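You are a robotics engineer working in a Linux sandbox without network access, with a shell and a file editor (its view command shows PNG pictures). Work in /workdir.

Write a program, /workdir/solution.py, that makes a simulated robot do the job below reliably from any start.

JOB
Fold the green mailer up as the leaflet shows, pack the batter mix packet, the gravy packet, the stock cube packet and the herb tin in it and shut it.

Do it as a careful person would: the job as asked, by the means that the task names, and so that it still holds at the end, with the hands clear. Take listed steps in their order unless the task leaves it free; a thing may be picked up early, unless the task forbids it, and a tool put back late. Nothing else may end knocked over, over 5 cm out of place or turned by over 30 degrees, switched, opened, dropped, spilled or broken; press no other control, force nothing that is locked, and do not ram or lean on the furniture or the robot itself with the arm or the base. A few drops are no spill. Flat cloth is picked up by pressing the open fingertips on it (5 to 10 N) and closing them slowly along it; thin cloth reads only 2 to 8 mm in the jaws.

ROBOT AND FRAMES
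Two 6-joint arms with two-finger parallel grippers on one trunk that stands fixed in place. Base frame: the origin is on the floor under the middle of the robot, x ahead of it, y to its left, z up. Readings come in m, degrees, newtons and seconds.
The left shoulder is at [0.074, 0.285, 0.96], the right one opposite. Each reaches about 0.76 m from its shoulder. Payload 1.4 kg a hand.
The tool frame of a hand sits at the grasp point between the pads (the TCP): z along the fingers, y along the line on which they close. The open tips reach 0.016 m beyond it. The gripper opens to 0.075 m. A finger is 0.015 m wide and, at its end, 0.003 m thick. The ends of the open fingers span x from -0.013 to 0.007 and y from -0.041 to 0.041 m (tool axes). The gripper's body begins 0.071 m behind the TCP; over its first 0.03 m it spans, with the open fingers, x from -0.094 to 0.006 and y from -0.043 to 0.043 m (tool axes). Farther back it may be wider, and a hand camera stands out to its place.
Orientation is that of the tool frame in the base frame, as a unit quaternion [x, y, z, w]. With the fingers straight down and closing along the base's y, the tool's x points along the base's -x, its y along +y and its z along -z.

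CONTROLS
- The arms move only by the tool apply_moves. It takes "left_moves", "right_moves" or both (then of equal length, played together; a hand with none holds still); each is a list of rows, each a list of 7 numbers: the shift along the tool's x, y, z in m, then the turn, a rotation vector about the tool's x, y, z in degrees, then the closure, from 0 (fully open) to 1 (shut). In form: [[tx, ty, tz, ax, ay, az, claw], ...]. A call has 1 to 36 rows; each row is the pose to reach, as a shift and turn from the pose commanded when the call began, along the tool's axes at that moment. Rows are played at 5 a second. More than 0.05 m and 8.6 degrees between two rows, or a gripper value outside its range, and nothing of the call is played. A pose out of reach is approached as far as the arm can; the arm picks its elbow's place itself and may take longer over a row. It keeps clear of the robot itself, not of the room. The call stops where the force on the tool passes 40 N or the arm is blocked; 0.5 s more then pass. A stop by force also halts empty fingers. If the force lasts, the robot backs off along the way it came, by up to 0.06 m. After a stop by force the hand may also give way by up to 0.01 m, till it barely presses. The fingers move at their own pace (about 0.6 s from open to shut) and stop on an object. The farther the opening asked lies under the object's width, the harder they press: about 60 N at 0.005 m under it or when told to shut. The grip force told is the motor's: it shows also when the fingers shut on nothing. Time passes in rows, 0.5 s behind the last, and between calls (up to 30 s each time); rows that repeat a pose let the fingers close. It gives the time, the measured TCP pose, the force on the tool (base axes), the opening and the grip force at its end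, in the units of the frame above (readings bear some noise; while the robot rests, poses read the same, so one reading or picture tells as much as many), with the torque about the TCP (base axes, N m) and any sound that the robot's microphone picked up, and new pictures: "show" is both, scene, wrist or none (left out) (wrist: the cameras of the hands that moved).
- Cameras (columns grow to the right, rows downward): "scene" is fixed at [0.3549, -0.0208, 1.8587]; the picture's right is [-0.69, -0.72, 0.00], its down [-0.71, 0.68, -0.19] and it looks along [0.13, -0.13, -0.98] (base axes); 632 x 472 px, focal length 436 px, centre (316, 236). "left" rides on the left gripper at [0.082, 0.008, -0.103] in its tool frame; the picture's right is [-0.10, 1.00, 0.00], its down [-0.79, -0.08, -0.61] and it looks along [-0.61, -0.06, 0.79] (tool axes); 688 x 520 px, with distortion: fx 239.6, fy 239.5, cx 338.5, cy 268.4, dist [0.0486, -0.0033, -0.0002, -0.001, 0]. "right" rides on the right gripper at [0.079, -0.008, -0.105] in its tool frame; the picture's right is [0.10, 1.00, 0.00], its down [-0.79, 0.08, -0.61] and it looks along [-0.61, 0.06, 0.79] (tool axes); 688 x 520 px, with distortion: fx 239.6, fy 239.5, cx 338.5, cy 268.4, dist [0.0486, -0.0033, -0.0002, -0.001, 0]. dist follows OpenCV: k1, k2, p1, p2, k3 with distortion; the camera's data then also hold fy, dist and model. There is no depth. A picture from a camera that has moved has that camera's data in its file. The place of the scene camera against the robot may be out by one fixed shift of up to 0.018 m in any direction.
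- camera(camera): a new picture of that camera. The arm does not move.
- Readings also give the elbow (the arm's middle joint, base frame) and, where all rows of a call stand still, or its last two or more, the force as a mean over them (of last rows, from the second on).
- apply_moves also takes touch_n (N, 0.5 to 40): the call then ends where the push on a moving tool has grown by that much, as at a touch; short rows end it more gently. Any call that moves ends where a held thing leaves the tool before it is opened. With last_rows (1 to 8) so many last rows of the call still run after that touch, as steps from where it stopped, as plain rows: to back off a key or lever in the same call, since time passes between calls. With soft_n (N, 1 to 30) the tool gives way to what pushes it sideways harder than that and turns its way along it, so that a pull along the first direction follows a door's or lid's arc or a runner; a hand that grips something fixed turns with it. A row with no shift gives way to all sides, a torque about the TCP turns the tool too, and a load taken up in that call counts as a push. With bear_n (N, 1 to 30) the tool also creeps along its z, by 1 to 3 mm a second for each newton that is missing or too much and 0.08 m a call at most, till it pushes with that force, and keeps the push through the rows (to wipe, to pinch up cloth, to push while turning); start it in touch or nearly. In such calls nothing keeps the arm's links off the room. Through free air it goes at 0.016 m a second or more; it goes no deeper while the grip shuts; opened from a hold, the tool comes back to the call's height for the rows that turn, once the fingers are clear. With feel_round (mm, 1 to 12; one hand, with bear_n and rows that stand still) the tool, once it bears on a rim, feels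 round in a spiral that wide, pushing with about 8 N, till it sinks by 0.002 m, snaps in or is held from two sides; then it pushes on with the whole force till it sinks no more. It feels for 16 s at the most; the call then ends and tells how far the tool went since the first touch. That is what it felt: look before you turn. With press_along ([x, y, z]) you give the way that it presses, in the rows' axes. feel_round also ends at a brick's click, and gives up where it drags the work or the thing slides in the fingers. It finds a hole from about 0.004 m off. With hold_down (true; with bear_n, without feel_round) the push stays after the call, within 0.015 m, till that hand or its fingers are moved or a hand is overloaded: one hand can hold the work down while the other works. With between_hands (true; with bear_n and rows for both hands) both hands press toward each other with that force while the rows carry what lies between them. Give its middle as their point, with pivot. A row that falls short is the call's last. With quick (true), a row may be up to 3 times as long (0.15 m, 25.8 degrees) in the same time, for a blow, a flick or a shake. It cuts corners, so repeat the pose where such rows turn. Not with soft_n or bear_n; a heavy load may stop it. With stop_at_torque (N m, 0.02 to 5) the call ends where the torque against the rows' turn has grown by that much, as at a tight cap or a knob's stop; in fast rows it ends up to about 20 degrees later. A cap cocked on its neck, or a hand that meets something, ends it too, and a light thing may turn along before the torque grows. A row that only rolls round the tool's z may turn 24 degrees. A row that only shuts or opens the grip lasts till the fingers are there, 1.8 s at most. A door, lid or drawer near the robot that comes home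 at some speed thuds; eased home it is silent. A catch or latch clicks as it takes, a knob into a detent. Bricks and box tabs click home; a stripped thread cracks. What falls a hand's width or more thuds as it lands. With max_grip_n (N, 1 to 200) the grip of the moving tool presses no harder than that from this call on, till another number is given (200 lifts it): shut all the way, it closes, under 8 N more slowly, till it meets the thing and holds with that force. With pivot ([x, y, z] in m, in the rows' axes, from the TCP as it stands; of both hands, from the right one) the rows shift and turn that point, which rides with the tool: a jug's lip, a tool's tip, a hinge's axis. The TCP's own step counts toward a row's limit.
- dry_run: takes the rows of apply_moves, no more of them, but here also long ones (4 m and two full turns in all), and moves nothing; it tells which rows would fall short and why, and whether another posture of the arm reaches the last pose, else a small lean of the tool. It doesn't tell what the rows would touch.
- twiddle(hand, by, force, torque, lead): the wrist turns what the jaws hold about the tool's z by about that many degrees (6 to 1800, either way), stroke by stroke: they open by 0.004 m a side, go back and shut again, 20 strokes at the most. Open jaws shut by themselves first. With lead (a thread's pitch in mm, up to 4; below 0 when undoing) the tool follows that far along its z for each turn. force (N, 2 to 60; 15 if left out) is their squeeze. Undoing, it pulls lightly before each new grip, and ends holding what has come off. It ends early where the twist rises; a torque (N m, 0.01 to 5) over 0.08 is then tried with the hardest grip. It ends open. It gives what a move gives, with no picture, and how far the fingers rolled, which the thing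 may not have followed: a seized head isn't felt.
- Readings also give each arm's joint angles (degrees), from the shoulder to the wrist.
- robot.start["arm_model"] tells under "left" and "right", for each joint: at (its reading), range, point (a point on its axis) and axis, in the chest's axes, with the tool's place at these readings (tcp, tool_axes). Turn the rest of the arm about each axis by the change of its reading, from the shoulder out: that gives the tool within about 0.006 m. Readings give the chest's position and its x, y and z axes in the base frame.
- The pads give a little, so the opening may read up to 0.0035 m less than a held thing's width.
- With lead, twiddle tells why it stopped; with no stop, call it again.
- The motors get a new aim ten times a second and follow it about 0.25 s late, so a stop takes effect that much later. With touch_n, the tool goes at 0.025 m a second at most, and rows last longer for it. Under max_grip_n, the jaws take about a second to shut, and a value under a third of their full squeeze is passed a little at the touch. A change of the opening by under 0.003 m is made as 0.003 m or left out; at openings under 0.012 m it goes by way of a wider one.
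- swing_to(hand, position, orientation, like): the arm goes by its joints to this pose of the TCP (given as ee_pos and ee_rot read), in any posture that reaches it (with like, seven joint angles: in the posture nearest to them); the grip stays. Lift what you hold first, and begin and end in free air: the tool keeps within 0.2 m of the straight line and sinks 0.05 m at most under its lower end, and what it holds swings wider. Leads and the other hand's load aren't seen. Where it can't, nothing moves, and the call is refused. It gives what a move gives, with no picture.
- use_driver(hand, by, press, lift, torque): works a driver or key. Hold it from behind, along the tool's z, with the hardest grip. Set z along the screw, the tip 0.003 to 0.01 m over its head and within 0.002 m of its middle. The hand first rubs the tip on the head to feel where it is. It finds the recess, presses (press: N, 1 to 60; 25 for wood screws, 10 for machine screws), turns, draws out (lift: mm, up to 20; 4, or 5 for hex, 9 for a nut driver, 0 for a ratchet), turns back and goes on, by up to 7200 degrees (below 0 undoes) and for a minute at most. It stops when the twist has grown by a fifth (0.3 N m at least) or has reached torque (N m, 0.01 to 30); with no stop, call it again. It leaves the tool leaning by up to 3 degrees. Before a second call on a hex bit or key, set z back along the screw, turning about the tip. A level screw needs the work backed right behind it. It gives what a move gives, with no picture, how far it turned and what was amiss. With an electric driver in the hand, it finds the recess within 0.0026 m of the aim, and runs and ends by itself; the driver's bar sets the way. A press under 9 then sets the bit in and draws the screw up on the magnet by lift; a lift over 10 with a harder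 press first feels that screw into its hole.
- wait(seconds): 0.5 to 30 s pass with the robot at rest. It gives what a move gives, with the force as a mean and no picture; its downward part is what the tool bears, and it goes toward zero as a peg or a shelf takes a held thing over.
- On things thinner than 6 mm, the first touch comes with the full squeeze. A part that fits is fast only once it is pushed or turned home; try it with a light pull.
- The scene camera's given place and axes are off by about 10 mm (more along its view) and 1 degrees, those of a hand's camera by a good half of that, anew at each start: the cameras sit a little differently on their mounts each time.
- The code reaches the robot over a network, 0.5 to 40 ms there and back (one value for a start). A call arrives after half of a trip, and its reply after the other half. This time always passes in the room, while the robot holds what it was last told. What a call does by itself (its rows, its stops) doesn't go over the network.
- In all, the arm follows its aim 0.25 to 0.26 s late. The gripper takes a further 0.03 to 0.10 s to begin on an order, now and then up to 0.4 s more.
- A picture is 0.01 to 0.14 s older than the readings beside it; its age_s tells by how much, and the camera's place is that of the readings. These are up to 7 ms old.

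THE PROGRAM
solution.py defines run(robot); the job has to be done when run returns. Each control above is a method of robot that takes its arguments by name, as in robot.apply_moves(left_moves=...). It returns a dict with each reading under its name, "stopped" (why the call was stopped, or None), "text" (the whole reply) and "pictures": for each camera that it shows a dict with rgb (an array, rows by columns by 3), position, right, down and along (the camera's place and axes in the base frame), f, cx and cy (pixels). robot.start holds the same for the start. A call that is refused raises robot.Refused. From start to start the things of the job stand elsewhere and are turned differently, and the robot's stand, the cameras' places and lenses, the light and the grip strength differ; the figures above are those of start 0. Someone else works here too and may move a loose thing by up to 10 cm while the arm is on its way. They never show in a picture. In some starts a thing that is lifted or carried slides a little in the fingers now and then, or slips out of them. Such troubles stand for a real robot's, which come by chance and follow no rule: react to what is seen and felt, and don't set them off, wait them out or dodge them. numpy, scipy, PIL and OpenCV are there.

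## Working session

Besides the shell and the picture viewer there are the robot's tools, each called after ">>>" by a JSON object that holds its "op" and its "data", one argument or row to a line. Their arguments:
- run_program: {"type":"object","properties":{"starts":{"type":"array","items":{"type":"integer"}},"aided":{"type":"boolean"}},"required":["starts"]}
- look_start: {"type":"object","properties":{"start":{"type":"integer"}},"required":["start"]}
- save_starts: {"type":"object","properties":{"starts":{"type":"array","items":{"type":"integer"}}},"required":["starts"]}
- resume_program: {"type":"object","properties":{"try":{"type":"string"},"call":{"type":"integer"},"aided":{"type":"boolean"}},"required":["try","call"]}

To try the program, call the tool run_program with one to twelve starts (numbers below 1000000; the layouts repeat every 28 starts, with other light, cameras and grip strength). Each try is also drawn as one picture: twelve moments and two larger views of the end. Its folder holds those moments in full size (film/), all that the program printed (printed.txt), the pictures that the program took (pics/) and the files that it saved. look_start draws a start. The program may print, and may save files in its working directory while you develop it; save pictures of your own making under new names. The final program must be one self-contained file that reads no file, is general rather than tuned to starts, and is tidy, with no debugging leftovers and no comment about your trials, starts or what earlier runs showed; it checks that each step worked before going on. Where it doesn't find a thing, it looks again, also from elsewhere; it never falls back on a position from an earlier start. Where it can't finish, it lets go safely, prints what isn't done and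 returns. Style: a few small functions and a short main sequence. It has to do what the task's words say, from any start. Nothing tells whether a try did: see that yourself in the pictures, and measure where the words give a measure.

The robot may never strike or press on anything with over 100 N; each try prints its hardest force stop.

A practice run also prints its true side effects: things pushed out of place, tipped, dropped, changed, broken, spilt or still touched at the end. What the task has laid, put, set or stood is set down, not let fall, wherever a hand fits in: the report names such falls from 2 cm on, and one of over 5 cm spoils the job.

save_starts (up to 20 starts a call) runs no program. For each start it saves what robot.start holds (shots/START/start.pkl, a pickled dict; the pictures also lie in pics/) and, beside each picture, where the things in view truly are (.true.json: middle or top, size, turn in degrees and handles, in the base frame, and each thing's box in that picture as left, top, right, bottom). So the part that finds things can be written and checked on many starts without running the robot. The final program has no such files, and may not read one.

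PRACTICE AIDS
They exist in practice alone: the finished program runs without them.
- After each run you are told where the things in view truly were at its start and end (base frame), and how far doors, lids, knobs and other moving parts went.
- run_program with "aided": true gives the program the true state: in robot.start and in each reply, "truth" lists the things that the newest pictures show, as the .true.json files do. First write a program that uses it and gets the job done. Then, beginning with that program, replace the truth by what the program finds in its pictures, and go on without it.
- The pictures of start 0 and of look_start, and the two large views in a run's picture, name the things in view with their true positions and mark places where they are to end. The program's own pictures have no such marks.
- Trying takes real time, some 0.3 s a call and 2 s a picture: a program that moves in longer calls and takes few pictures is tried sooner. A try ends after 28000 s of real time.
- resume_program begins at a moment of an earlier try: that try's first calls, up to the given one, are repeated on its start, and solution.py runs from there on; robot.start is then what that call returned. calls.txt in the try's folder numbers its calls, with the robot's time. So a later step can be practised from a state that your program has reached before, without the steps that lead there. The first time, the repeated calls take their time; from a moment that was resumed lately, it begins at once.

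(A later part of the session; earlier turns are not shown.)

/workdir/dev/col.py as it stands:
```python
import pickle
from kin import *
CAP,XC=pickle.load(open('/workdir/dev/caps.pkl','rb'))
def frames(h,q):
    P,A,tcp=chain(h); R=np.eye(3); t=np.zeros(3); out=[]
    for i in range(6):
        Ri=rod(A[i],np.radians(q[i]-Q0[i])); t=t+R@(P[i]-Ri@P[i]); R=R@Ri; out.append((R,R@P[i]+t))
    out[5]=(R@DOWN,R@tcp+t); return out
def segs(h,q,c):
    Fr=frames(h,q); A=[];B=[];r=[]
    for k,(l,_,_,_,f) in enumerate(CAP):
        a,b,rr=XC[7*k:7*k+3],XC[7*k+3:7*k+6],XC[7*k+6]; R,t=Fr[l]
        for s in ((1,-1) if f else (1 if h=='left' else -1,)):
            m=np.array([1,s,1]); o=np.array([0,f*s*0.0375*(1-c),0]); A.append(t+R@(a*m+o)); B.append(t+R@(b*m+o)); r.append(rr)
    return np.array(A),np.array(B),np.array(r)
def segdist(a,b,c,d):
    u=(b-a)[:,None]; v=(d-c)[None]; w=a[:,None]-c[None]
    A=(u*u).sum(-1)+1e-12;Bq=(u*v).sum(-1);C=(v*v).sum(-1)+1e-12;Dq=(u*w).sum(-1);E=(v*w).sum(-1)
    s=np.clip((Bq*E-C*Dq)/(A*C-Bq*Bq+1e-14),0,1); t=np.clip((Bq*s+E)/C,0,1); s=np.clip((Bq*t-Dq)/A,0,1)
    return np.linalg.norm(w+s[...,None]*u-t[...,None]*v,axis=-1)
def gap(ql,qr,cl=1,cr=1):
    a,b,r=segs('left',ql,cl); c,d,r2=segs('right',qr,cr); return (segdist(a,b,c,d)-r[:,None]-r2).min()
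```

```bash
cd /workdir; cat src/c_track.py
```

```text
# ---------------------------------------------------------------- pictures

Lens = namedtuple('Lens', 'eye axes')
Edges = namedtuple('Edges', 'panel points across open')


def greenness(rgb):
    """Two maps. The first is above 0.06 on the mailer's faces alone; the second dips most on its brown cut edges."""
    red, green, blue = cv2.split(cv2.GaussianBlur(rgb.astype(np.float32), (0, 0), 0.7))
    return [green - np.maximum(red, 0.88 * blue), 0.7 * (green - red)] / (green + red + 20)


def twists(points, axes):
    """The motions (shift of the base frame's origin, turn) made by a degree about each axis."""
    return np.radians(np.c_[np.cross(points, axes), axes])


def pose_twists(place, axes):
    return np.r_[np.c_[axes.T, np.zeros((3, 3))], twists(np.tile(place, (3, 1)), axes.T)]


def read_pose(reply, hand):
    return vec(*reply[hand + '_ee_pos']) * 1000, Rotation.from_quat(reply[hand + '_ee_rot']).as_matrix()


def read_joints(reply, hand):
    return joints_for(hand, *read_pose(reply, hand))


class View:
    """A picture with the readings that go with it."""

    def __init__(self, camera, picture, reply):
        self.camera, self.rgb = camera, picture['rgb']
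        self.green, self.tint = greenness(self.rgb)
        self.focal = vec(picture['f'], picture.get('fy', picture['f']))
        self.centre = vec(picture['cx'], picture['cy'])
        self.distortion = vec(*picture.get('dist', np.zeros(5)))
        axes = Rotation.from_matrix(vec(picture['right'], picture['down'], picture['along']).T).as_matrix()
        self.given = Lens(vec(*picture['position']) * 1000, axes)
        self.joints = {hand: read_joints(reply, hand) for hand in SIDE}
        self.gaps = {hand: reply[hand + '_finger_gap'] * 1000 for hand in SIDE}

    def pixels(self, lens, points):
        local = (points - lens.eye) @ lens.axes
        flat = local[..., :2] / np.maximum(local[..., 2:], 1)
        k1, k2, p1, p2, _ = self.distortion
        square = np.minimum(np.sum(flat ** 2, axis=-1, keepdims=True), 6)
        bent = flat * (1 + k1 * square + k2 * square ** 2 + 2 * np.clip(flat, -3, 3) @ [[p2], [p1]]) + square * [p2, p1]
        return bent * self.focal + self.centre

    def shows(self, lens, balls, points):
        """Which of the points lie in the picture, and not behind an arm."""
        pixels, sight = self.pixels(lens, points), unit(points - lens.eye)
        middles, radii = balls
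        along = np.clip(sight @ (middles - lens.eye).T, 0, np.linalg.norm(points - lens.eye, axis=1)[:, None])
        clear = np.linalg.norm(lens.eye + along[..., None] * sight[:, None] - middles, axis=2) > radii
        inside = (pixels > 4) & (pixels < vec(*self.green.shape[::-1]) - 4)
        return inside.all(axis=1) & clear.all(axis=1) & (sight @ lens.axes[:, 2] > 0.3)

    def green_within(self, lens, outlines):
        """For each of several sets of outlines, by how many pixels the green within them outweighs the wood."""
        evidence = cv2.resize(np.float32(self.green > 0.07) - (self.green < -0.04), None, None, 0.25, 0.25, cv2.INTER_AREA)
        scores = []
        for polygons in zip(*(np.int32(np.clip(self.pixels(lens, outline), -9999, 9999) / 4) for outline in outlines)):
            covered = np.zeros_like(evidence)
            for polygon in polygons:
                cv2.fillConvexPoly(covered, polygon, 1)
            scores.append(np.vdot(covered, evidence))
        return 16 * vec(*scores)

    def edges(self, lens, shape, balls, chosen=slice(None)):
        """The points of the rim at which green should end in this picture.

        `across` is a step of about a pixel off the card; `open` marks those with no card behind.
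        """
        panel, flat, outward, cut = (part[chosen] for part in RIM)
        rots = shape.rots[panel]
        points = np.einsum('nij,nj->ni', rots, flat) + shape.shifts[panel]
        outward, normal = np.einsum('nij,nj->ni', rots, outward), rots[:, :, 2]
        normal = normal * np.sign(np.sum(normal * (lens.eye - points), axis=1, keepdims=True))
        points = points + normal * CARD / 2
        reach = np.linalg.norm(points - lens.eye, axis=1)
        sight = (points - lens.eye) / reach[:, None]
        across = unit(np.cross(sight, np.cross(normal, outward)))
        across *= np.sign(np.sum(across * outward, axis=1, keepdims=True))
        pixel = reach / self.focal[0]
        cut_width = -CARD * np.sum(across * normal, axis=1) / pixel
        across *= pixel[:, None]
        is_open = np.isinf(shape.first_hit(lens.eye, points + across * (3 + 4 / pixel[:, None])))
        seen = self.shows(lens, balls, points) & (is_open | (cut & (cut_width > 1.2)))
        seen &= (1 - shape.first_hit(lens.eye, points)) * reach < 1
        seen &= np.isfinite(shape.first_hit(lens.eye, points - across * (2 + 1 / pixel[:, None])))
        points = points + ~cut[:, None] * outward * CARD / 2
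        return Edges(panel[seen], points[seen], across[seen], is_open[seen])

    def edge_strength(self, lens, edges, radius):
        """Steps across each edge, and how plainly green ends at each of them."""
        start = self.pixels(lens, edges.points)
        step = self.pixels(lens, edges.points + edges.across) - start
        steps = np.arange(-radius - 6, radius + 6.01, 0.5)
        line = start[:, None] + steps[:, None] * step[:, None]
        aside = step[:, None, ::-1] * [1.5, -1.5]
        lines = np.moveaxis([line - aside, line, line + aside], -1, 0)[::-1]
        green, tint = (map_coordinates(picture, lines, order=1, mode='nearest').mean(axis=0)
                       for picture in (self.green, self.tint))
        at = np.arange(12, len(steps) - 12)
        onto_room = (np.minimum(green[:, at + 2], green[:, at + 4]) < 0.07) & (green[:, at + 11] < 0.06)
        onto_cut = np.minimum(tint[:, at + 2], tint[:, at + 4]) < 0.7 * tint[:, at - 5]
        fall = np.where(edges.open[:, None], onto_room * (green[:, at - 2] - green[:, at + 2]),
                        onto_cut * (tint[:, at - 2] - tint[:, at + 2]))
        return steps[at], np.maximum(fall, 0) * (green[:, at - 5] > 0.06)


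# ---------------------------------------------------------------- fitting the model to pictures

ARM_DOUBTS = {
    'offset': vec(1.2, 3, 3, 3.5, 1.5, 1.5),            # of each joint's reading
    'sag': vec(1e-3, 0.12, 0.12, 0.5, 0.5, 0.5),        # degrees for each N m of the arm's weight
    'local': vec(0.15, 0.2, 0.2, 0.3, 0.3, 0.3),        # what holds only near the posture last seen
    'mount': vec(2.5, 2.5, 2.5, 0.5, 0.5, 0.5),         # of the hand's camera, in the tool's axes
}
LOCAL_RANGE = 60.0
GOOD_FIT = 0.55


def likely_folds(crease):
    if crease == 'lid':
        return [{'lid': lid, 'tuck': tuck} for lid in range(-10, 91, 4) for tuck in (50, 70, 90)]
    if 'outer' not in crease:
        return [{crease: angle} for angle in range(-50, 120, 4)]
    curls = [(outer, *curl) for outer in range(0, 70, 4) for curl in ((0, 0), (26, 0), (55, 3), (55, 50))] + [(90, 80, 99)]
    return [side_folded(crease.split()[0], *angles) for angles in curls]


class Tracker:
    """A Kalman filter over the mailer's place and creases and the errors of the cameras and arms."""

    def __init__(self):
        doubts = {'place': vec(30, 30, 10), 'scene': vec(14, 14, 20, 1, 1, 1)}
        doubts.update({name: vec(0.3) for name in CREASES})
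        doubts.update({f'{hand} {name}': doubt for hand in SIDE for name, doubt in ARM_DOUBTS.items()})
        ends = np.cumsum([len(doubt) for doubt in doubts.values()])
        self.part = {name: slice(end - len(doubt), end) for (name, doubt), end in zip(doubts.items(), ends)}
        self.state = np.zeros(ends[-1])
        self.cover = np.diag(np.concatenate(list(doubts.values())) ** 2)
        self.seen_at, self.locked = {hand: np.zeros(6) for hand in SIDE}, set()

    def __getitem__(self, name):
        return self.state[self.part[name]]

    def assume(self, name, value, doubt):
        part = self.part[name]
        self.state[part] = value
        self.cover[part, :] = self.cover[:, part] = 0
        self.loosen(name, doubt)

    def lock(self, angles):
        self.locked.update(angles)
        for crease, angle in angles.items():
            self.assume(crease, angle, 0.2)

    def loosen(self, name, doubt):
        part = self.part[name]
        self.cover[part, part] += np.diag(np.atleast_1d(doubt) ** 2)

    def angles(self):
        return {name: self[name][0] for name in CREASES}

    def frame(self):
        x, y, yaw = self['place']
        return vec(x, y, TABLE), yaw

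    def shape(self, changes=()):
        return Shape({**self.angles(), **dict(changes)}, *self.frame())

    def nearness(self, hand, joints):
        return np.exp(-np.linalg.norm(joints - self.seen_at[hand]) / LOCAL_RANGE)

    def joint_errors(self, hand, joints):
        return (self[hand + ' offset'] + self[hand + ' sag'] * weight_torques(hand, joints)
                + self[hand + ' local'] * self.nearness(hand, joints))

    def lens(self, view):
        """The camera's true pose, and how it moves with each number of the state."""
        motions = np.zeros((len(self.state), 6))
        hand = view.camera
        if hand == 'scene':
            error = self['scene']
            lens = Lens(view.given.eye + view.given.axes @ error[:3], view.given.axes @ turn(error[3:]))
            motions[self.part['scene']] = pose_twists(*lens)
            return lens, motions
        joints, error = view.joints[hand], self[hand + ' mount']
        read, true = posture(hand, joints), posture(hand, joints + self.joint_errors(hand, joints))
        lens = Lens(true.tcp + true.rot @ (read.rot.T @ (view.given.eye - read.tcp) + error[:3]),
                    true.rot @ turn(error[3:]) @ read.rot.T @ view.given.axes)
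        by_joint = twists(true.points, true.axes)
        motions[self.part[hand + ' offset']] = motions[self.part[hand + ' local']] = by_joint
        motions[self.part[hand + ' sag']] = by_joint * weight_torques(hand, joints)[:, None]
        motions[self.part[hand + ' mount']] = pose_twists(lens.eye, true.rot)
        return lens, motions

    def balls(self, view):
        """What the arms hide from this camera."""
        middles, radii = [], []
        for hand, joints in view.joints.items():
            balls = arm_balls(hand, joints + self.joint_errors(hand, joints), view.gaps[hand])
            keep = slice(-3 if hand == view.camera else None)
            middles.append(balls[0][keep])
            radii.append(balls[1][keep] + (1 if hand == view.camera else 6))
        return np.concatenate(middles), np.concatenate(radii)

    def take_in(self, view):
        """Forget as much of an arm's local error as it has moved since its last picture."""
        hand = view.camera
        if hand in SIDE:
            kept = 0.9 * self.nearness(hand, view.joints[hand])
            part = self.part[hand + ' local']
            self.state[part] *= kept
            self.cover[part, :] *= kept
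            self.cover[:, part] *= kept
            self.loosen(hand + ' local', ARM_DOUBTS['local'] * np.sqrt(1 - kept ** 2))
            self.seen_at[hand] = view.joints[hand]

    def measure(self, view, shape, widest):
        """For each edge that was found: how far off it is, how that changes with the state, and its noise."""
        lens, camera_motions = self.lens(view)
        edges = view.edges(lens, shape, self.balls(view))
        pixel = np.linalg.norm(edges.across, axis=1)
        pull = edges.across / pixel[:, None] ** 2
        wrench = np.c_[pull, np.cross(edges.points, pull)]
        slopes = -wrench @ camera_motions.T
        slopes[:, self.part['place']] = wrench @ pose_twists(self.frame()[0], np.eye(3))[[0, 1, 5]].T
        creases = slice(self.part[CREASES[0]].start, self.part[CREASES[-1]].stop)
        slopes[:, creases] = wrench @ twists(*map(np.array, zip(*shape.hinges))).T * MOVED_BY[edges.panel]
        noise = np.hypot(0.4, 0.7 / pixel)
        radius = np.minimum(3 * np.sqrt(np.sum(slopes @ self.cover * slopes, axis=1)), widest) + 2.5 * noise
        steps, strength = view.edge_strength(lens, edges, int(radius.max(initial=1)) + 2)
        nearby = np.clip(1 - (steps / radius[:, None]) ** 2, 0, 1)
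        best = np.argmax((np.minimum(strength, 0.06) + 0.1 * strength) * nearby, axis=1)
        peak = strength ** 2 * (abs(steps - steps[best, None]) <= 2)
        found = (strength * (nearby > 0)).max(axis=1, initial=0) > 0.035
        off = peak @ steps / (peak.sum(axis=1) + 1e-12)
        return off[found], slopes[found], noise[found], len(found)

    def refine(self, views):
        """Fit the state to the views. Gives how many edges then agree, and how many should."""
        prior, information = self.state.copy(), np.linalg.inv(self.cover)
        for widest in (45, 45, 32, 22, 14, 9, 5, 3, 1.5, 1):
            shape = self.shape()
            *parts, expected = zip(*(self.measure(view, shape, widest) for view in views))
            off, slopes, noise = map(np.concatenate, parts)
            change = np.zeros(len(prior))
            for spread in (widest, widest / 3, widest / 6):
                rest = off - slopes @ change
                scale = np.hypot(noise, spread / 2)
                weights = 1 / (8 * scale ** 2 * (1 + (rest / (1.5 * scale)) ** 2))
                total = information + slopes.T * weights @ slopes
                change = np.linalg.solve(total, slopes.T * weights @ off + information @ (prior - self.state))
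            self.state = self.state + change
        self.cover = np.linalg.inv(total)
        return int(np.sum(abs(off - slopes @ change) < 2 * noise + 0.5)), sum(expected)

    def agreement(self, views, crease, folds):
        """Score each way to fold what hangs on a crease: by the green it covers, and by edges that only it explains."""
        chosen = MOVED_BY[RIM.panel, CREASES.index(crease)]
        shapes = [*map(self.shape, folds)]
        scores, outlines = np.zeros(len(folds)), [*map(np.array, zip(*(shape.outlines() for shape in shapes)))]
        for view in views:
            lens, balls = self.lens(view)[0], self.balls(view)
            pixel = np.linalg.norm(self.frame()[0] - lens.eye) / view.focal[0]
            scores += view.green_within(lens, outlines) * (pixel / 20) ** 2
            others = np.concatenate([view.edges(lens, shape, balls, ~chosen).points for shape in shapes[::len(shapes) // 3]])
            for k, shape in enumerate(shapes):
                edges = view.edges(lens, shape, balls, chosen)
                steps, strength = view.edge_strength(lens, edges, 7)
                slack = 1.2 + 2.5 / np.linalg.norm(edges.across, axis=1, keepdims=True)
                hits = np.minimum(strength / 0.05, 1) * np.clip(1.5 - abs(steps) / slack, 0, 1)
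                its_own = np.all(cdist(view.pixels(lens, edges.points), view.pixels(lens, others)) > 1.5 * slack, axis=1)
                scores[k] += np.sum(hits.max(axis=1, initial=0)[its_own] - 0.4)
        return scores

    def locate(self, views, reach, turned_by):
        """Try the mailer all round its last place, and take the pose that covers the most green and the least wood."""
        def best_near(origin, yaw, reach, count):
            steps = np.linspace(-reach, reach, count)
            spots = origin + vec(*((x, y, 0) for x in steps for y in steps))
            scores = sum(view.green_within(self.lens(view)[0], [spots[:, None] + outline @ rz(-yaw) for outline in outlines])
                         / np.sqrt(np.sum(view.green > 0.07) + 16) for view in views)
            return scores.max(), yaw, tuple(spots[np.argmax(scores)])

        outlines, (origin, yaw) = Shape(self.angles()).outlines(), self.frame()
        rough = sorted(best_near(origin, yaw + turned, reach, 15) for turned in range(-turned_by, turned_by + 1, 12))
        _, yaw, spot = max(best_near(spot, yaw + turned, reach / 8, 9) for _, yaw, spot in rough[-6:] for turned in range(-6, 7, 3))
        self.assume('place', [*spot[:2], yaw], vec(20, 20, 5))

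    def settle(self, views, unsure):
        """Refine, and do so again where another angle of an unsure crease suits the pictures better."""
        state, cover = self.state.copy(), self.cover.copy()
        agreeing, expected = self.refine(views)
        for crease in unsure:
            folds = [{}, *likely_folds(crease)]
            scores = self.agreement(views, crease, folds)
            best = folds[np.argmax(scores)]
            if scores.max() > scores[0] + 3 and any(abs(angle - self[name]) > 5 for name, angle in best.items()):
                for name, angle in best.items():
                    state[self.part[name]] = angle
                self.state, self.cover = state.copy(), cover.copy()
                agreeing, expected = self.refine(views)
        return (agreeing + 10) / (expected + 10)

    def update(self, views, unsure, touched):
        """Take in new pictures. Tells whether the model fits them."""
        self.loosen('place', vec(12, 12, 5) if touched else vec(0.5, 0.5, 0.2))
        for crease in set(CREASES) - self.locked:
            self.loosen(crease, 8 if crease in unsure else 3 if touched and abs(self[crease][0]) > 5 else 0.5)
        for view in views:
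            self.take_in(view)
        before = self.state.copy(), self.cover.copy()
        fits = [(self.settle(views, unsure), self.state, self.cover)]
        if fits[0][0] < GOOD_FIT:
            self.state, self.cover = (part.copy() for part in before)
            if views[0].camera != 'scene':
                return False
            self.locate(views, 170, 60)
            fits.append((self.settle(views, unsure), self.state, self.cover))
        share, self.state, self.cover = max((GOOD_FIT / 2, *before), *fits, key=lambda fit: fit[0])
        return share > GOOD_FIT / 2
```

```bash
cd /workdir; cat src/[a-z]_*.py > solution.py; python3 -c "import ast;ast.parse(open('solution.py').read())"; grep -nE "truth|open\(|pickle|imwrite" solution.py; cp solution.py sol_134.py
```

```text
(no output)
```

>>> {"op": "run_program", "data": {
  "starts": [120,121,122,123,124,125,126,127,128,129,130,131]
}}

```text
start 120: the program ran to its end; ended at 1204 s after 891 calls; force stops 0; side effects: none; picture: runs/134_start120/film.png
truly, at the start (base frame, m): green mailer middle [0.302, 0.13, 0.741], turned -79.0 degrees; batter mix packet middle [0.465, -0.249, 0.755], turned 54.0 degrees; green mailer inside top [0.306, 0.131, 0.743], turned -79.0 degrees; gravy packet middle [0.522, -0.295, 0.754], turned 49.0 degrees; stock cube packet middle [0.58, -0.342, 0.753], turned 53.0 degrees; herb tin middle [0.637, -0.388, 0.754], turned 48.0 degrees; green mailer right front ear middle [0.233, -0.021, 0.741], turned to -0.0 degrees (shut 90.0, open 0.0); green mailer right outer wall middle [0.33, -0.008, 0.741], turned to 0.0 degrees (shut 90.0, open 0.0); green mailer right wall top middle [0.337, -0.043, 0.741], turned to 0.0 degrees (shut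 90.0, open 0.0); green mailer front wall middle [0.205, 0.111, 0.741], turned to 0.0 degrees (shut 90.0, open 0.0); green mailer right inner wall middle [0.343, -0.078, 0.741], turned to 0.0 degrees (shut 90.0, open 0.0); green mailer right back ear middle [0.424, 0.017, 0.741], turned to 0.0 degrees (shut 90.0, open 0.0); green mailer back wall middle [0.4, 0.15, 0.741], turned to -0.0 degrees (shut 90.0, open 0.0); green mailer left front ear middle [0.18, 0.244, 0.741], turned to -0.0 degrees (shut 90.0, open 0.0); green mailer left outer wall middle [0.275, 0.269, 0.741], turned to 0.0 degrees (shut 90.0, open 0.0); green mailer right lid wing middle [0.52, 0.05, 0.741], turned to 0.0 degrees (shut 90.0, open 0.0)
truly, at the end (base frame, m): green mailer left wall top middle [0.385, 0.291, 0.807], turned to 84.4 degrees (shut 90.0, open 0.0); green mailer left outer wall middle [0.385, 0.294, 0.774], turned to 89.6 degrees (shut 90.0, open 0.0); green mailer left lid wing middle [0.385, 0.283, 0.78], turned to 89.1 degrees (shut 90.0, open 0.0); green mailer left inner wall middle [0.385, 0.287, 0.775], turned to 94.9 degrees (shut 90.0, open 0.0); green mailer right wall top middle [0.392, 0.081, 0.807], turned to 82.7 degrees (shut 90.0, open 0.0); green mailer right outer wall middle [0.392, 0.078, 0.774], turned to 89.6 degrees (shut 90.0, open 0.0); green mailer right inner wall middle [0.392, 0.085, 0.775], turned to 96.6 degrees (shut 90.0, open 0.0); green mailer right lid wing middle [0.391, 0.09, 0.78], turned to 92.6 degrees (shut 90.0, open 0.0); green mailer lid middle [0.389, 0.186, 0.804], turned to 90.8 degrees (shut 90.0, open 0.0); green mailer front wall middle [0.321, 0.184, 0.774], turned to 89.2 degrees (shut 90.0, open 0.0); green mailer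 tuck flap middle [0.324, 0.184, 0.773], turned to 88.8 degrees (shut 90.0, open 0.0); green mailer back wall middle [0.454, 0.188, 0.774], turned to 91.2 degrees (shut 90.0, open 0.0); small steel tray middle [0.549, -0.317, 0.746], turned 51.0 degrees
truly, parts that move: green mailer right front ear turns from 90 (shut) to 0 (open) degrees: -0 at the start, -48.7 to 154.7 on the way, 89.6 at the end; green mailer right outer wall turns from 90 (shut) to 0 (open) degrees: 0 at the start, 0 to 90.4 on the way, 89.6 at the end; green mailer right wall top turns from 90 (shut) to 0 (open) degrees: 0 at the start, -1.2 to 98.4 on the way, 82.7 at the end; green mailer front wall turns from 90 (shut) to 0 (open) degrees: 0 at the start, 0 to 152.3 on the way, 89.2 at the end; green mailer right inner wall turns from 90 (shut) to 0 (open) degrees: 0 at the start, -1 to 99.4 on the way, 96.6 at the end; green mailer right back ear turns from 90 (shut) to 0 (open) degrees: 0 at the start, -35.7 to 158 on the way, 90 at the end; green mailer back wall turns from 90 (shut) to 0 (open) degrees: -0 at the start, -0.1 to 150.5 on the way, 91.2 at the end; green mailer left front ear turns from 90 (shut) to 0 (open) degrees: -0 at the start, -48.7 to 154 on the way, 89.6 at the end
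The mailer is folded, packed and shut.

start 121: the program ran to its end; ended at 1391 s after 1004 calls; force stops 0; side effects: none; picture: runs/134_start121/film.png
truly, at the start (base frame, m): green mailer middle [0.304, 0.133, 0.741], turned -74.0 degrees; batter mix packet middle [0.22, -0.234, 0.755], turned 101.0 degrees; green mailer inside top [0.307, 0.134, 0.743], turned -74.0 degrees; gravy packet middle [0.293, -0.224, 0.754], turned 96.0 degrees; stock cube packet middle [0.366, -0.213, 0.753], turned 100.0 degrees; herb tin middle [0.44, -0.202, 0.754], turned 95.0 degrees; small steel tray middle [0.327, -0.219, 0.746], turned 98.0 degrees; green mailer right front ear middle [0.248, -0.024, 0.741], turned to -0.0 degrees (shut 90.0, open 0.0); green mailer right outer wall middle [0.343, -0.003, 0.741], turned to 0.0 degrees (shut 90.0, open 0.0); green mailer front wall middle [0.209, 0.105, 0.741], turned to 0.0 degrees (shut 90.0, open 0.0); green mailer right wall top middle [0.353, -0.037, 0.741], turned to 0.0 degrees (shut 90.0, open 0.0); green mailer right inner wall middle [0.363, -0.071, 0.741], turned to 0.0 degrees (shut 90.0, open 0.0); green mailer right back ear middle [0.435, 0.031, 0.741], turned to 0.0 degrees (shut 90.0, open 0.0); green mailer back wall middle [0.399, 0.161, 0.741], turned to -0.0 degrees (shut 90.0, open 0.0); green mailer left front ear middle [0.172, 0.234, 0.741], turned to -0.0 degrees (shut 90.0, open 0.0); green mailer left outer wall middle [0.264, 0.268, 0.741], turned to 0.0 degrees (shut 90.0, open 0.0)
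truly, at the end (base frame, m): green mailer left wall top middle [0.361, 0.308, 0.807], turned to 85.0 degrees (shut 90.0, open 0.0); green mailer left outer wall middle [0.361, 0.311, 0.774], turned to 89.6 degrees (shut 90.0, open 0.0); green mailer left lid wing middle [0.362, 0.3, 0.78], turned to 89.1 degrees (shut 90.0, open 0.0); green mailer left inner wall middle [0.362, 0.304, 0.775], turned to 94.3 degrees (shut 90.0, open 0.0); green mailer right wall top middle [0.39, 0.1, 0.807], turned to 84.3 degrees (shut 90.0, open 0.0); green mailer right outer wall middle [0.39, 0.096, 0.774], turned to 89.6 degrees (shut 90.0, open 0.0); green mailer right inner wall middle [0.389, 0.103, 0.775], turned to 95.0 degrees (shut 90.0, open 0.0); green mailer right lid wing middle [0.389, 0.108, 0.78], turned to 89.8 degrees (shut 90.0, open 0.0); green mailer lid middle [0.376, 0.204, 0.804], turned to 90.9 degrees (shut 90.0, open 0.0); small steel tray middle [0.327, -0.218, 0.746], turned 98.0 degrees; green mailer front wall middle [0.309, 0.195, 0.774], turned to 89.2 degrees (shut 90.0, open 0.0); green mailer tuck flap middle [0.312, 0.195, 0.773], turned to 88.8 degrees (shut 90.0, open 0.0); green mailer back wall middle [0.441, 0.213, 0.774], turned to 91.2 degrees (shut 90.0, open 0.0)
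truly, parts that move: green mailer right front ear turns from 90 (shut) to 0 (open) degrees: -0 at the start, -57.3 to 155.8 on the way, 89.6 at the end; green mailer right outer wall turns from 90 (shut) to 0 (open) degrees: 0 at the start, 0 to 90.4 on the way, 89.6 at the end; green mailer front wall turns from 90 (shut) to 0 (open) degrees: 0 at the start, 0 to 156.2 on the way, 89.2 at the end; green mailer right wall top turns from 90 (shut) to 0 (open) degrees: 0 at the start, -0.9 to 98.2 on the way, 84.3 at the end; green mailer right inner wall turns from 90 (shut) to 0 (open) degrees: 0 at the start, -0.7 to 98.3 on the way, 95 at the end; green mailer right back ear turns from 90 (shut) to 0 (open) degrees: 0 at the start, -61.4 to 161 on the way, 90 at the end; green mailer back wall turns from 90 (shut) to 0 (open) degrees: -0 at the start, -0 to 157.9 on the way, 91.2 at the end; green mailer left front ear turns from 90 (shut) to 0 (open) degrees: -0 at the start, -62.2 to 159.6 on the way, 89.6 at the end
The mailer is folded, packed and shut.

start 122: the program ran to its end; ended at 1499 s after 1069 calls; force stops 0; side effects: none; picture: runs/134_start122/film.png
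truly, at the start (base frame, m): green mailer middle [0.368, 0.188, 0.741], turned -89.0 degrees; batter mix packet middle [0.471, -0.13, 0.755], turned 116.0 degrees; green mailer inside top [0.372, 0.188, 0.743], turned -89.0 degrees; gravy packet middle [0.539, -0.101, 0.754], turned 111.0 degrees; stock cube packet middle [0.608, -0.073, 0.753], turned 115.0 degrees; herb tin middle [0.676, -0.045, 0.754], turned 110.0 degrees; green mailer front wall middle [0.269, 0.186, 0.741], turned to 0.0 degrees (shut 90.0, open 0.0); green mailer back wall middle [0.467, 0.19, 0.741], turned to -0.0 degrees (shut 90.0, open 0.0); green mailer right outer wall middle [0.371, 0.047, 0.741], turned to 0.0 degrees (shut 90.0, open 0.0); green mailer right front ear middle [0.273, 0.051, 0.741], turned to -0.0 degrees (shut 90.0, open 0.0); green mailer right wall top middle [0.371, 0.011, 0.741], turned to 0.0 degrees (shut 90.0, open 0.0); green mailer right back ear middle [0.468, 0.055, 0.741], turned to 0.0 degrees (shut 90.0, open 0.0); green mailer left outer wall middle [0.365, 0.329, 0.741], turned to 0.0 degrees (shut 90.0, open 0.0); green mailer left front ear middle [0.268, 0.321, 0.741], turned to -0.0 degrees (shut 90.0, open 0.0); green mailer right inner wall middle [0.372, -0.024, 0.741], turned to 0.0 degrees (shut 90.0, open 0.0); green mailer left back ear middle [0.463, 0.325, 0.741], turned to 0.0 degrees (shut 90.0, open 0.0)
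truly, at the end (base frame, m): green mailer left wall top middle [0.373, 0.295, 0.807], turned to 81.5 degrees (shut 90.0, open 0.0); green mailer left outer wall middle [0.373, 0.298, 0.774], turned to 89.6 degrees (shut 90.0, open 0.0); green mailer left lid wing middle [0.373, 0.287, 0.78], turned to 89.5 degrees (shut 90.0, open 0.0); green mailer left inner wall middle [0.373, 0.291, 0.775], turned to 97.8 degrees (shut 90.0, open 0.0); green mailer right wall top middle [0.377, 0.084, 0.807], turned to 82.7 degrees (shut 90.0, open 0.0); green mailer right outer wall middle [0.377, 0.081, 0.774], turned to 89.6 degrees (shut 90.0, open 0.0); green mailer right inner wall middle [0.377, 0.088, 0.775], turned to 96.6 degrees (shut 90.0, open 0.0); green mailer right lid wing middle [0.377, 0.093, 0.78], turned to 91.8 degrees (shut 90.0, open 0.0); green mailer lid middle [0.376, 0.19, 0.804], turned to 90.9 degrees (shut 90.0, open 0.0); green mailer front wall middle [0.308, 0.188, 0.774], turned to 89.2 degrees (shut 90.0, open 0.0); green mailer tuck flap middle [0.311, 0.188, 0.773], turned to 88.8 degrees (shut 90.0, open 0.0); green mailer back wall middle [0.441, 0.191, 0.774], turned to 91.2 degrees (shut 90.0, open 0.0); small steel tray middle [0.571, -0.088, 0.746], turned 113.0 degrees
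truly, parts that move: green mailer front wall turns from 90 (shut) to 0 (open) degrees: 0 at the start, 0 to 156 on the way, 89.2 at the end; green mailer back wall turns from 90 (shut) to 0 (open) degrees: -0 at the start, -0 to 158.2 on the way, 91.2 at the end; green mailer right outer wall turns from 90 (shut) to 0 (open) degrees: 0 at the start, 0 to 90.4 on the way, 89.6 at the end; green mailer right front ear turns from 90 (shut) to 0 (open) degrees: -0 at the start, -57.6 to 156 on the way, 89.6 at the end; green mailer right wall top turns from 90 (shut) to 0 (open) degrees: 0 at the start, 0 to 96.8 on the way, 82.7 at the end; green mailer right back ear turns from 90 (shut) to 0 (open) degrees: 0 at the start, -62.3 to 152 on the way, 90 at the end; green mailer left outer wall turns from 90 (shut) to 0 (open) degrees: 0 at the start, 0 to 90.4 on the way, 89.6 at the end; green mailer left front ear turns from 90 (shut) to 0 (open) degrees: -0 at the start, -61.6 to 160.2 on the way, 89.6 at the end
The mailer is folded, packed and shut.

start 123: the program ran to its end; ended at 1247 s after 915 calls; force stops 0; side effects: none; picture: runs/134_start123/film.png
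truly, at the start (base frame, m): green mailer middle [0.302, 0.125, 0.741], turned -92.0 degrees; batter mix packet middle [0.468, -0.428, 0.755], turned -157.0 degrees; green mailer inside top [0.306, 0.125, 0.743], turned -92.0 degrees; gravy packet middle [0.443, -0.359, 0.754], turned -162.0 degrees; stock cube packet middle [0.418, -0.289, 0.753], turned -158.0 degrees; herb tin middle [0.393, -0.219, 0.754], turned -163.0 degrees; green mailer right outer wall middle [0.297, -0.016, 0.741], turned to 0.0 degrees (shut 90.0, open 0.0); small steel tray middle [0.431, -0.327, 0.746], turned -160.0 degrees; green mailer right front ear middle [0.2, -0.007, 0.741], turned to -0.0 degrees (shut 90.0, open 0.0); green mailer right wall top middle [0.296, -0.052, 0.741], turned to 0.0 degrees (shut 90.0, open 0.0); green mailer front wall middle [0.203, 0.128, 0.741], turned to 0.0 degrees (shut 90.0, open 0.0); green mailer right inner wall middle [0.295, -0.087, 0.741], turned to 0.0 degrees (shut 90.0, open 0.0); green mailer right back ear middle [0.395, -0.013, 0.741], turned to 0.0 degrees (shut 90.0, open 0.0); green mailer back wall middle [0.401, 0.122, 0.741], turned to -0.0 degrees (shut 90.0, open 0.0); green mailer right lid wing middle [0.496, -0.003, 0.741], turned to 0.0 degrees (shut 90.0, open 0.0); green mailer left outer wall middle [0.306, 0.266, 0.741], turned to 0.0 degrees (shut 90.0, open 0.0)
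truly, at the end (base frame, m): green mailer left wall top middle [0.396, 0.289, 0.807], turned to 83.9 degrees (shut 90.0, open 0.0); green mailer left lid wing middle [0.396, 0.281, 0.78], turned to 89.1 degrees (shut 90.0, open 0.0); green mailer left outer wall middle [0.396, 0.293, 0.774], turned to 89.6 degrees (shut 90.0, open 0.0); green mailer left inner wall middle [0.396, 0.286, 0.775], turned to 95.4 degrees (shut 90.0, open 0.0); green mailer right wall top middle [0.405, 0.079, 0.807], turned to 81.3 degrees (shut 90.0, open 0.0); green mailer right outer wall middle [0.406, 0.076, 0.774], turned to 89.6 degrees (shut 90.0, open 0.0); green mailer right inner wall middle [0.405, 0.083, 0.776], turned to 98.0 degrees (shut 90.0, open 0.0); green mailer right lid wing middle [0.405, 0.088, 0.78], turned to 92.1 degrees (shut 90.0, open 0.0); green mailer lid middle [0.401, 0.184, 0.804], turned to 90.9 degrees (shut 90.0, open 0.0); green mailer front wall middle [0.334, 0.181, 0.774], turned to 89.2 degrees (shut 90.0, open 0.0); green mailer tuck flap middle [0.337, 0.181, 0.773], turned to 88.8 degrees (shut 90.0, open 0.0); green mailer back wall middle [0.466, 0.187, 0.774], turned to 91.2 degrees (shut 90.0, open 0.0); small steel tray middle [0.431, -0.326, 0.746], turned -160.0 degrees
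truly, parts that move: green mailer right outer wall turns from 90 (shut) to 0 (open) degrees: 0 at the start, -0.1 to 90.4 on the way, 89.6 at the end; green mailer right front ear turns from 90 (shut) to 0 (open) degrees: -0 at the start, -55.8 to 157.4 on the way, 89.6 at the end; green mailer right wall top turns from 90 (shut) to 0 (open) degrees: 0 at the start, 0 to 98.4 on the way, 81.3 at the end; green mailer front wall turns from 90 (shut) to 0 (open) degrees: 0 at the start, 0 to 154.8 on the way, 89.2 at the end; green mailer right inner wall turns from 90 (shut) to 0 (open) degrees: 0 at the start, 0 to 106.8 on the way, 98 at the end; green mailer right back ear turns from 90 (shut) to 0 (open) degrees: 0 at the start, -39.5 to 155.5 on the way, 89.9 at the end; green mailer back wall turns from 90 (shut) to 0 (open) degrees: -0 at the start, -0.1 to 151.4 on the way, 91.2 at the end; green mailer right lid wing turns from 90 (shut) to 0 (open) degrees: 0 at the start, 0 to 159.5 on the way, 92.1 at the end
The mailer is folded, packed and shut.

start 124: the program ran to its end; ended at 1493 s after 1060 calls; force stops 0; side effects: none; picture: runs/134_start124/film.png
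truly, at the start (base frame, m): green mailer middle [0.46, 0.294, 0.741], turned -121.0 degrees; batter mix packet middle [0.398, -0.112, 0.755], turned 111.0 degrees; green mailer inside top [0.464, 0.292, 0.743], turned -121.0 degrees; gravy packet middle [0.468, -0.089, 0.754], turned 106.0 degrees; stock cube packet middle [0.539, -0.066, 0.753], turned 110.0 degrees; herb tin middle [0.609, -0.044, 0.754], turned 105.0 degrees; green mailer right outer wall middle [0.388, 0.173, 0.741], turned to 0.0 degrees (shut 90.0, open 0.0); green mailer right front ear middle [0.307, 0.229, 0.741], turned to -0.0 degrees (shut 90.0, open 0.0); green mailer right wall top middle [0.369, 0.143, 0.741], turned to 0.0 degrees (shut 90.0, open 0.0); green mailer right inner wall middle [0.351, 0.112, 0.741], turned to 0.0 degrees (shut 90.0, open 0.0); green mailer front wall middle [0.376, 0.345, 0.741], turned to 0.0 degrees (shut 90.0, open 0.0); green mailer right back ear middle [0.475, 0.128, 0.741], turned to 0.0 degrees (shut 90.0, open 0.0); green mailer back wall middle [0.545, 0.243, 0.741], turned to -0.0 degrees (shut 90.0, open 0.0); green mailer right lid wing middle [0.568, 0.089, 0.741], turned to 0.0 degrees (shut 90.0, open 0.0); green mailer left front ear middle [0.446, 0.46, 0.741], turned to -0.0 degrees (shut 90.0, open 0.0); green mailer left outer wall middle [0.533, 0.415, 0.741], turned to 0.0 degrees (shut 90.0, open 0.0)
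truly, at the end (base frame, m): green mailer left wall top middle [0.381, 0.282, 0.807], turned to 83.5 degrees (shut 90.0, open 0.0); green mailer left outer wall middle [0.381, 0.285, 0.774], turned to 89.6 degrees (shut 90.0, open 0.0); green mailer left lid wing middle [0.381, 0.274, 0.78], turned to 90.0 degrees (shut 90.0, open 0.0); green mailer left inner wall middle [0.381, 0.278, 0.775], turned to 95.8 degrees (shut 90.0, open 0.0); green mailer right wall top middle [0.386, 0.072, 0.806], turned to 94.0 degrees (shut 90.0, open 0.0); green mailer right outer wall middle [0.386, 0.068, 0.774], turned to 89.6 degrees (shut 90.0, open 0.0); green mailer right lid wing middle [0.385, 0.08, 0.78], turned to 90.0 degrees (shut 90.0, open 0.0); green mailer right inner wall middle [0.386, 0.075, 0.774], turned to 85.3 degrees (shut 90.0, open 0.0); green mailer lid middle [0.384, 0.177, 0.804], turned to 90.8 degrees (shut 90.0, open 0.0); small steel tray middle [0.501, -0.079, 0.746], turned 108.0 degrees; green mailer front wall middle [0.316, 0.175, 0.774], turned to 89.2 degrees (shut 90.0, open 0.0); green mailer tuck flap middle [0.319, 0.175, 0.773], turned to 88.8 degrees (shut 90.0, open 0.0); green mailer back wall middle [0.449, 0.178, 0.774], turned to 91.2 degrees (shut 90.0, open 0.0)
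truly, parts that move: green mailer right outer wall turns from 90 (shut) to 0 (open) degrees: 0 at the start, 0 to 90.5 on the way, 89.6 at the end; green mailer right front ear turns from 90 (shut) to 0 (open) degrees: -0 at the start, -56.5 to 159 on the way, 89.6 at the end; green mailer right wall top turns from 90 (shut) to 0 (open) degrees: 0 at the start, -0.6 to 99.1 on the way, 94 at the end; green mailer right inner wall turns from 90 (shut) to 0 (open) degrees: 0 at the start, -0.4 to 105.1 on the way, 85.3 at the end; green mailer front wall turns from 90 (shut) to 0 (open) degrees: 0 at the start, 0 to 154.5 on the way, 89.2 at the end; green mailer right back ear turns from 90 (shut) to 0 (open) degrees: 0 at the start, -36.7 to 165.6 on the way, 90 at the end; green mailer back wall turns from 90 (shut) to 0 (open) degrees: -0 at the start, -0 to 150.6 on the way, 91.2 at the end; green mailer right lid wing turns from 90 (shut) to 0 (open) degrees: 0 at the start, -1.3 to 162.2 on the way, 90 at the end
The mailer is folded, packed and shut.

start 125: the program ran to its end; ended at 1399 s after 1029 calls; force stops 0; side effects: none; picture: runs/134_start125/film.png
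truly, at the start (base frame, m): green mailer middle [0.454, 0.107, 0.741], turned -37.0 degrees; batter mix packet middle [0.509, -0.339, 0.755], turned 94.0 degrees; green mailer inside top [0.457, 0.11, 0.743], turned -37.0 degrees; gravy packet middle [0.583, -0.337, 0.754], turned 89.0 degrees; stock cube packet middle [0.657, -0.336, 0.753], turned 93.0 degrees; herb tin middle [0.731, -0.334, 0.754], turned 88.0 degrees; green mailer left front ear middle [0.288, 0.111, 0.741], turned to -0.0 degrees (shut 90.0, open 0.0); green mailer front wall middle [0.394, 0.029, 0.741], turned to 0.0 degrees (shut 90.0, open 0.0); green mailer left outer wall middle [0.342, 0.193, 0.741], turned to 0.0 degrees (shut 90.0, open 0.0); green mailer left wall top middle [0.314, 0.215, 0.741], turned to 0.0 degrees (shut 90.0, open 0.0); green mailer left inner wall middle [0.286, 0.236, 0.741], turned to 0.0 degrees (shut 90.0, open 0.0); green mailer left back ear middle [0.407, 0.267, 0.741], turned to 0.0 degrees (shut 90.0, open 0.0); green mailer back wall middle [0.515, 0.186, 0.741], turned to -0.0 degrees (shut 90.0, open 0.0); green mailer right front ear middle [0.502, -0.052, 0.741], turned to -0.0 degrees (shut 90.0, open 0.0); green mailer right outer wall middle [0.566, 0.022, 0.741], turned to 0.0 degrees (shut 90.0, open 0.0); green mailer right wall top middle [0.595, 0.0, 0.741], turned to 0.0 degrees (shut 90.0, open 0.0)
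truly, at the end (base frame, m): green mailer middle [0.382, 0.186, 0.741], turned -87.0 degrees; green mailer left wall top middle [0.376, 0.292, 0.807], turned to 82.0 degrees (shut 90.0, open 0.0); green mailer left outer wall middle [0.376, 0.295, 0.774], turned to 89.6 degrees (shut 90.0, open 0.0); green mailer left lid wing middle [0.376, 0.284, 0.78], turned to 89.2 degrees (shut 90.0, open 0.0); green mailer left inner wall middle [0.376, 0.288, 0.775], turned to 97.3 degrees (shut 90.0, open 0.0); green mailer right wall top middle [0.387, 0.081, 0.807], turned to 81.5 degrees (shut 90.0, open 0.0); green mailer right outer wall middle [0.387, 0.078, 0.774], turned to 89.6 degrees (shut 90.0, open 0.0); green mailer right inner wall middle [0.387, 0.085, 0.775], turned to 97.8 degrees (shut 90.0, open 0.0); green mailer right lid wing middle [0.386, 0.09, 0.78], turned to 91.3 degrees (shut 90.0, open 0.0); green mailer lid middle [0.382, 0.186, 0.804], turned to 90.9 degrees (shut 90.0, open 0.0); green mailer front wall middle [0.315, 0.183, 0.774], turned to 89.2 degrees (shut 90.0, open 0.0); green mailer tuck flap middle [0.318, 0.183, 0.773], turned to 88.8 degrees (shut 90.0, open 0.0); green mailer back wall middle [0.447, 0.19, 0.774], turned to 91.2 degrees (shut 90.0, open 0.0); small steel tray middle [0.617, -0.336, 0.746], turned 91.0 degrees
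truly, parts that move: green mailer left front ear turns from 90 (shut) to 0 (open) degrees: -0 at the start, -54.1 to 155.6 on the way, 89.6 at the end; green mailer front wall turns from 90 (shut) to 0 (open) degrees: 0 at the start, 0 to 153.8 on the way, 89.2 at the end; green mailer left outer wall turns from 90 (shut) to 0 (open) degrees: 0 at the start, 0 to 90.4 on the way, 89.6 at the end; green mailer left wall top turns from 90 (shut) to 0 (open) degrees: 0 at the start, 0 to 99.7 on the way, 82 at the end; green mailer left inner wall turns from 90 (shut) to 0 (open) degrees: 0 at the start, 0 to 99.5 on the way, 97.3 at the end; green mailer left back ear turns from 90 (shut) to 0 (open) degrees: 0 at the start, -56.5 to 159.6 on the way, 89.6 at the end; green mailer back wall turns from 90 (shut) to 0 (open) degrees: -0 at the start, -0 to 156.5 on the way, 91.2 at the end; green mailer right front ear turns from 90 (shut) to 0 (open) degrees: -0 at the start, -51.7 to 157.3 on the way, 89.6 at the end
Stopped in pack_item: the batter mix packet didn't get to its place
The mailer is folded, packed and shut.

start 126: the program ran to its end; ended at 1295 s after 959 calls; force stops 0; side effects: none; picture: runs/134_start126/film.png
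truly, at the start (base frame, m): green mailer middle [0.293, 0.234, 0.741], turned -116.0 degrees; batter mix packet middle [0.46, -0.14, 0.755], turned 11.0 degrees; green mailer inside top [0.297, 0.232, 0.743], turned -116.0 degrees; gravy packet middle [0.471, -0.213, 0.754], turned 6.0 degrees; stock cube packet middle [0.481, -0.287, 0.753], turned 10.0 degrees; herb tin middle [0.491, -0.36, 0.754], turned 5.0 degrees; green mailer right back ear middle [0.322, 0.07, 0.741], turned to 0.0 degrees (shut 90.0, open 0.0); green mailer right outer wall middle [0.232, 0.107, 0.741], turned to 0.0 degrees (shut 90.0, open 0.0); green mailer back wall middle [0.383, 0.191, 0.741], turned to -0.0 degrees (shut 90.0, open 0.0); green mailer right wall top middle [0.216, 0.075, 0.741], turned to 0.0 degrees (shut 90.0, open 0.0); green mailer right lid wing middle [0.418, 0.039, 0.741], turned to 0.0 degrees (shut 90.0, open 0.0); green mailer right inner wall middle [0.201, 0.043, 0.741], turned to 0.0 degrees (shut 90.0, open 0.0); green mailer lid middle [0.47, 0.148, 0.741], turned to 0.0 degrees (shut 90.0, open 0.0); green mailer right front ear middle [0.147, 0.156, 0.741], turned to -0.0 degrees (shut 90.0, open 0.0); green mailer front wall middle [0.205, 0.277, 0.741], turned to 0.0 degrees (shut 90.0, open 0.0); green mailer left back ear middle [0.44, 0.313, 0.741], turned to 0.0 degrees (shut 90.0, open 0.0)
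truly, at the end (base frame, m): green mailer middle [0.399, 0.177, 0.741], turned -89.0 degrees; green mailer left wall top middle [0.397, 0.283, 0.807], turned to 82.2 degrees (shut 90.0, open 0.0); green mailer left outer wall middle [0.397, 0.286, 0.774], turned to 89.6 degrees (shut 90.0, open 0.0); green mailer left lid wing middle [0.397, 0.275, 0.78], turned to 89.1 degrees (shut 90.0, open 0.0); green mailer left inner wall middle [0.397, 0.279, 0.775], turned to 97.1 degrees (shut 90.0, open 0.0); green mailer right wall top middle [0.402, 0.072, 0.806], turned to 93.9 degrees (shut 90.0, open 0.0); green mailer right outer wall middle [0.402, 0.069, 0.774], turned to 89.6 degrees (shut 90.0, open 0.0); green mailer right inner wall middle [0.402, 0.076, 0.774], turned to 85.4 degrees (shut 90.0, open 0.0); green mailer right lid wing middle [0.401, 0.081, 0.78], turned to 91.9 degrees (shut 90.0, open 0.0); green mailer lid middle [0.4, 0.177, 0.804], turned to 90.9 degrees (shut 90.0, open 0.0); green mailer front wall middle [0.332, 0.176, 0.774], turned to 89.2 degrees (shut 90.0, open 0.0); green mailer tuck flap middle [0.335, 0.176, 0.773], turned to 88.8 degrees (shut 90.0, open 0.0); green mailer back wall middle [0.465, 0.179, 0.774], turned to 91.2 degrees (shut 90.0, open 0.0); small steel tray middle [0.475, -0.247, 0.746], turned 8.0 degrees; leaflet middle [0.792, 0.254, 0.873], turned -76.0 degrees
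truly, parts that move: green mailer right back ear turns from 90 (shut) to 0 (open) degrees: 0 at the start, -46 to 156.6 on the way, 90 at the end; green mailer right outer wall turns from 90 (shut) to 0 (open) degrees: 0 at the start, -0.1 to 90.4 on the way, 89.6 at the end; green mailer back wall turns from 90 (shut) to 0 (open) degrees: -0 at the start, -0 to 153.5 on the way, 91.2 at the end; green mailer right wall top turns from 90 (shut) to 0 (open) degrees: 0 at the start, -0.6 to 98.7 on the way, 93.9 at the end; green mailer right lid wing turns from 90 (shut) to 0 (open) degrees: 0 at the start, -0.2 to 159.5 on the way, 91.9 at the end; green mailer right inner wall turns from 90 (shut) to 0 (open) degrees: 0 at the start, -0.4 to 99.8 on the way, 85.4 at the end; green mailer lid turns from 90 (shut) to 0 (open) degrees: 0 at the start, -6.6 to 90.9 on the way, 90.9 at the end; green mailer right front ear turns from 90 (shut) to 0 (open) degrees: -0 at the start, -54 to 154 on the way, 89.6 at the end
The mailer is folded, packed and shut.

start 127: the program ran to its end; ended at 1202 s after 888 calls; force stops 0; side effects: none; picture: runs/134_start127/film.png
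truly, at the start (base frame, m): green mailer middle [0.352, 0.235, 0.741], turned -93.0 degrees; batter mix packet middle [0.256, -0.169, 0.755], turned 54.0 degrees; green mailer inside top [0.356, 0.235, 0.743], turned -93.0 degrees; gravy packet middle [0.313, -0.216, 0.754], turned 49.0 degrees; stock cube packet middle [0.37, -0.263, 0.753], turned 53.0 degrees; herb tin middle [0.428, -0.31, 0.754], turned 48.0 degrees; green mailer right outer wall middle [0.345, 0.094, 0.741], turned to 0.0 degrees (shut 90.0, open 0.0); green mailer right wall top middle [0.343, 0.059, 0.741], turned to 0.0 degrees (shut 90.0, open 0.0); green mailer right front ear middle [0.248, 0.105, 0.741], turned to -0.0 degrees (shut 90.0, open 0.0); green mailer right inner wall middle [0.341, 0.023, 0.741], turned to 0.0 degrees (shut 90.0, open 0.0); green mailer right back ear middle [0.443, 0.096, 0.741], turned to 0.0 degrees (shut 90.0, open 0.0); green mailer front wall middle [0.253, 0.24, 0.741], turned to 0.0 degrees (shut 90.0, open 0.0); small steel tray middle [0.339, -0.238, 0.746], turned 51.0 degrees; green mailer back wall middle [0.451, 0.23, 0.741], turned to -0.0 degrees (shut 90.0, open 0.0); green mailer right lid wing middle [0.543, 0.104, 0.741], turned to 0.0 degrees (shut 90.0, open 0.0); green mailer lid middle [0.548, 0.226, 0.741], turned to 0.0 degrees (shut 90.0, open 0.0)
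truly, at the end (base frame, m): green mailer left wall top middle [0.382, 0.295, 0.807], turned to 82.4 degrees (shut 90.0, open 0.0); green mailer left outer wall middle [0.382, 0.299, 0.774], turned to 89.6 degrees (shut 90.0, open 0.0); green mailer left lid wing middle [0.382, 0.288, 0.78], turned to 89.1 degrees (shut 90.0, open 0.0); green mailer left inner wall middle [0.382, 0.292, 0.775], turned to 96.9 degrees (shut 90.0, open 0.0); green mailer right wall top middle [0.387, 0.085, 0.807], turned to 82.0 degrees (shut 90.0, open 0.0); green mailer right outer wall middle [0.387, 0.082, 0.774], turned to 89.6 degrees (shut 90.0, open 0.0); green mailer right inner wall middle [0.387, 0.089, 0.775], turned to 97.3 degrees (shut 90.0, open 0.0); green mailer right lid wing middle [0.386, 0.095, 0.78], turned to 94.0 degrees (shut 90.0, open 0.0); green mailer lid middle [0.384, 0.19, 0.804], turned to 90.9 degrees (shut 90.0, open 0.0); green mailer front wall middle [0.317, 0.189, 0.774], turned to 89.2 degrees (shut 90.0, open 0.0); green mailer tuck flap middle [0.32, 0.189, 0.773], turned to 88.8 degrees (shut 90.0, open 0.0); small steel tray middle [0.339, -0.238, 0.746], turned 51.0 degrees; green mailer back wall middle [0.45, 0.192, 0.774], turned to 91.2 degrees (shut 90.0, open 0.0)
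truly, parts that move: green mailer right outer wall turns from 90 (shut) to 0 (open) degrees: 0 at the start, 0 to 90.4 on the way, 89.6 at the end; green mailer right wall top turns from 90 (shut) to 0 (open) degrees: 0 at the start, -0.9 to 96.5 on the way, 82 at the end; green mailer right front ear turns from 90 (shut) to 0 (open) degrees: -0 at the start, -52.5 to 158 on the way, 89.6 at the end; green mailer right inner wall turns from 90 (shut) to 0 (open) degrees: 0 at the start, -0.8 to 106 on the way, 97.3 at the end; green mailer right back ear turns from 90 (shut) to 0 (open) degrees: 0 at the start, -45.3 to 156.4 on the way, 90 at the end; green mailer front wall turns from 90 (shut) to 0 (open) degrees: 0 at the start, 0 to 153.4 on the way, 89.2 at the end; green mailer back wall turns from 90 (shut) to 0 (open) degrees: -0 at the start, -0 to 153.2 on the way, 91.2 at the end; green mailer right lid wing turns from 90 (shut) to 0 (open) degrees: 0 at the start, 0 to 163.3 on the way, 94 at the end
The mailer is folded, packed and shut.

start 128: the program ran to its end; ended at 1054 s after 793 calls; force stops 0; side effects: none; picture: runs/134_start128/film.png
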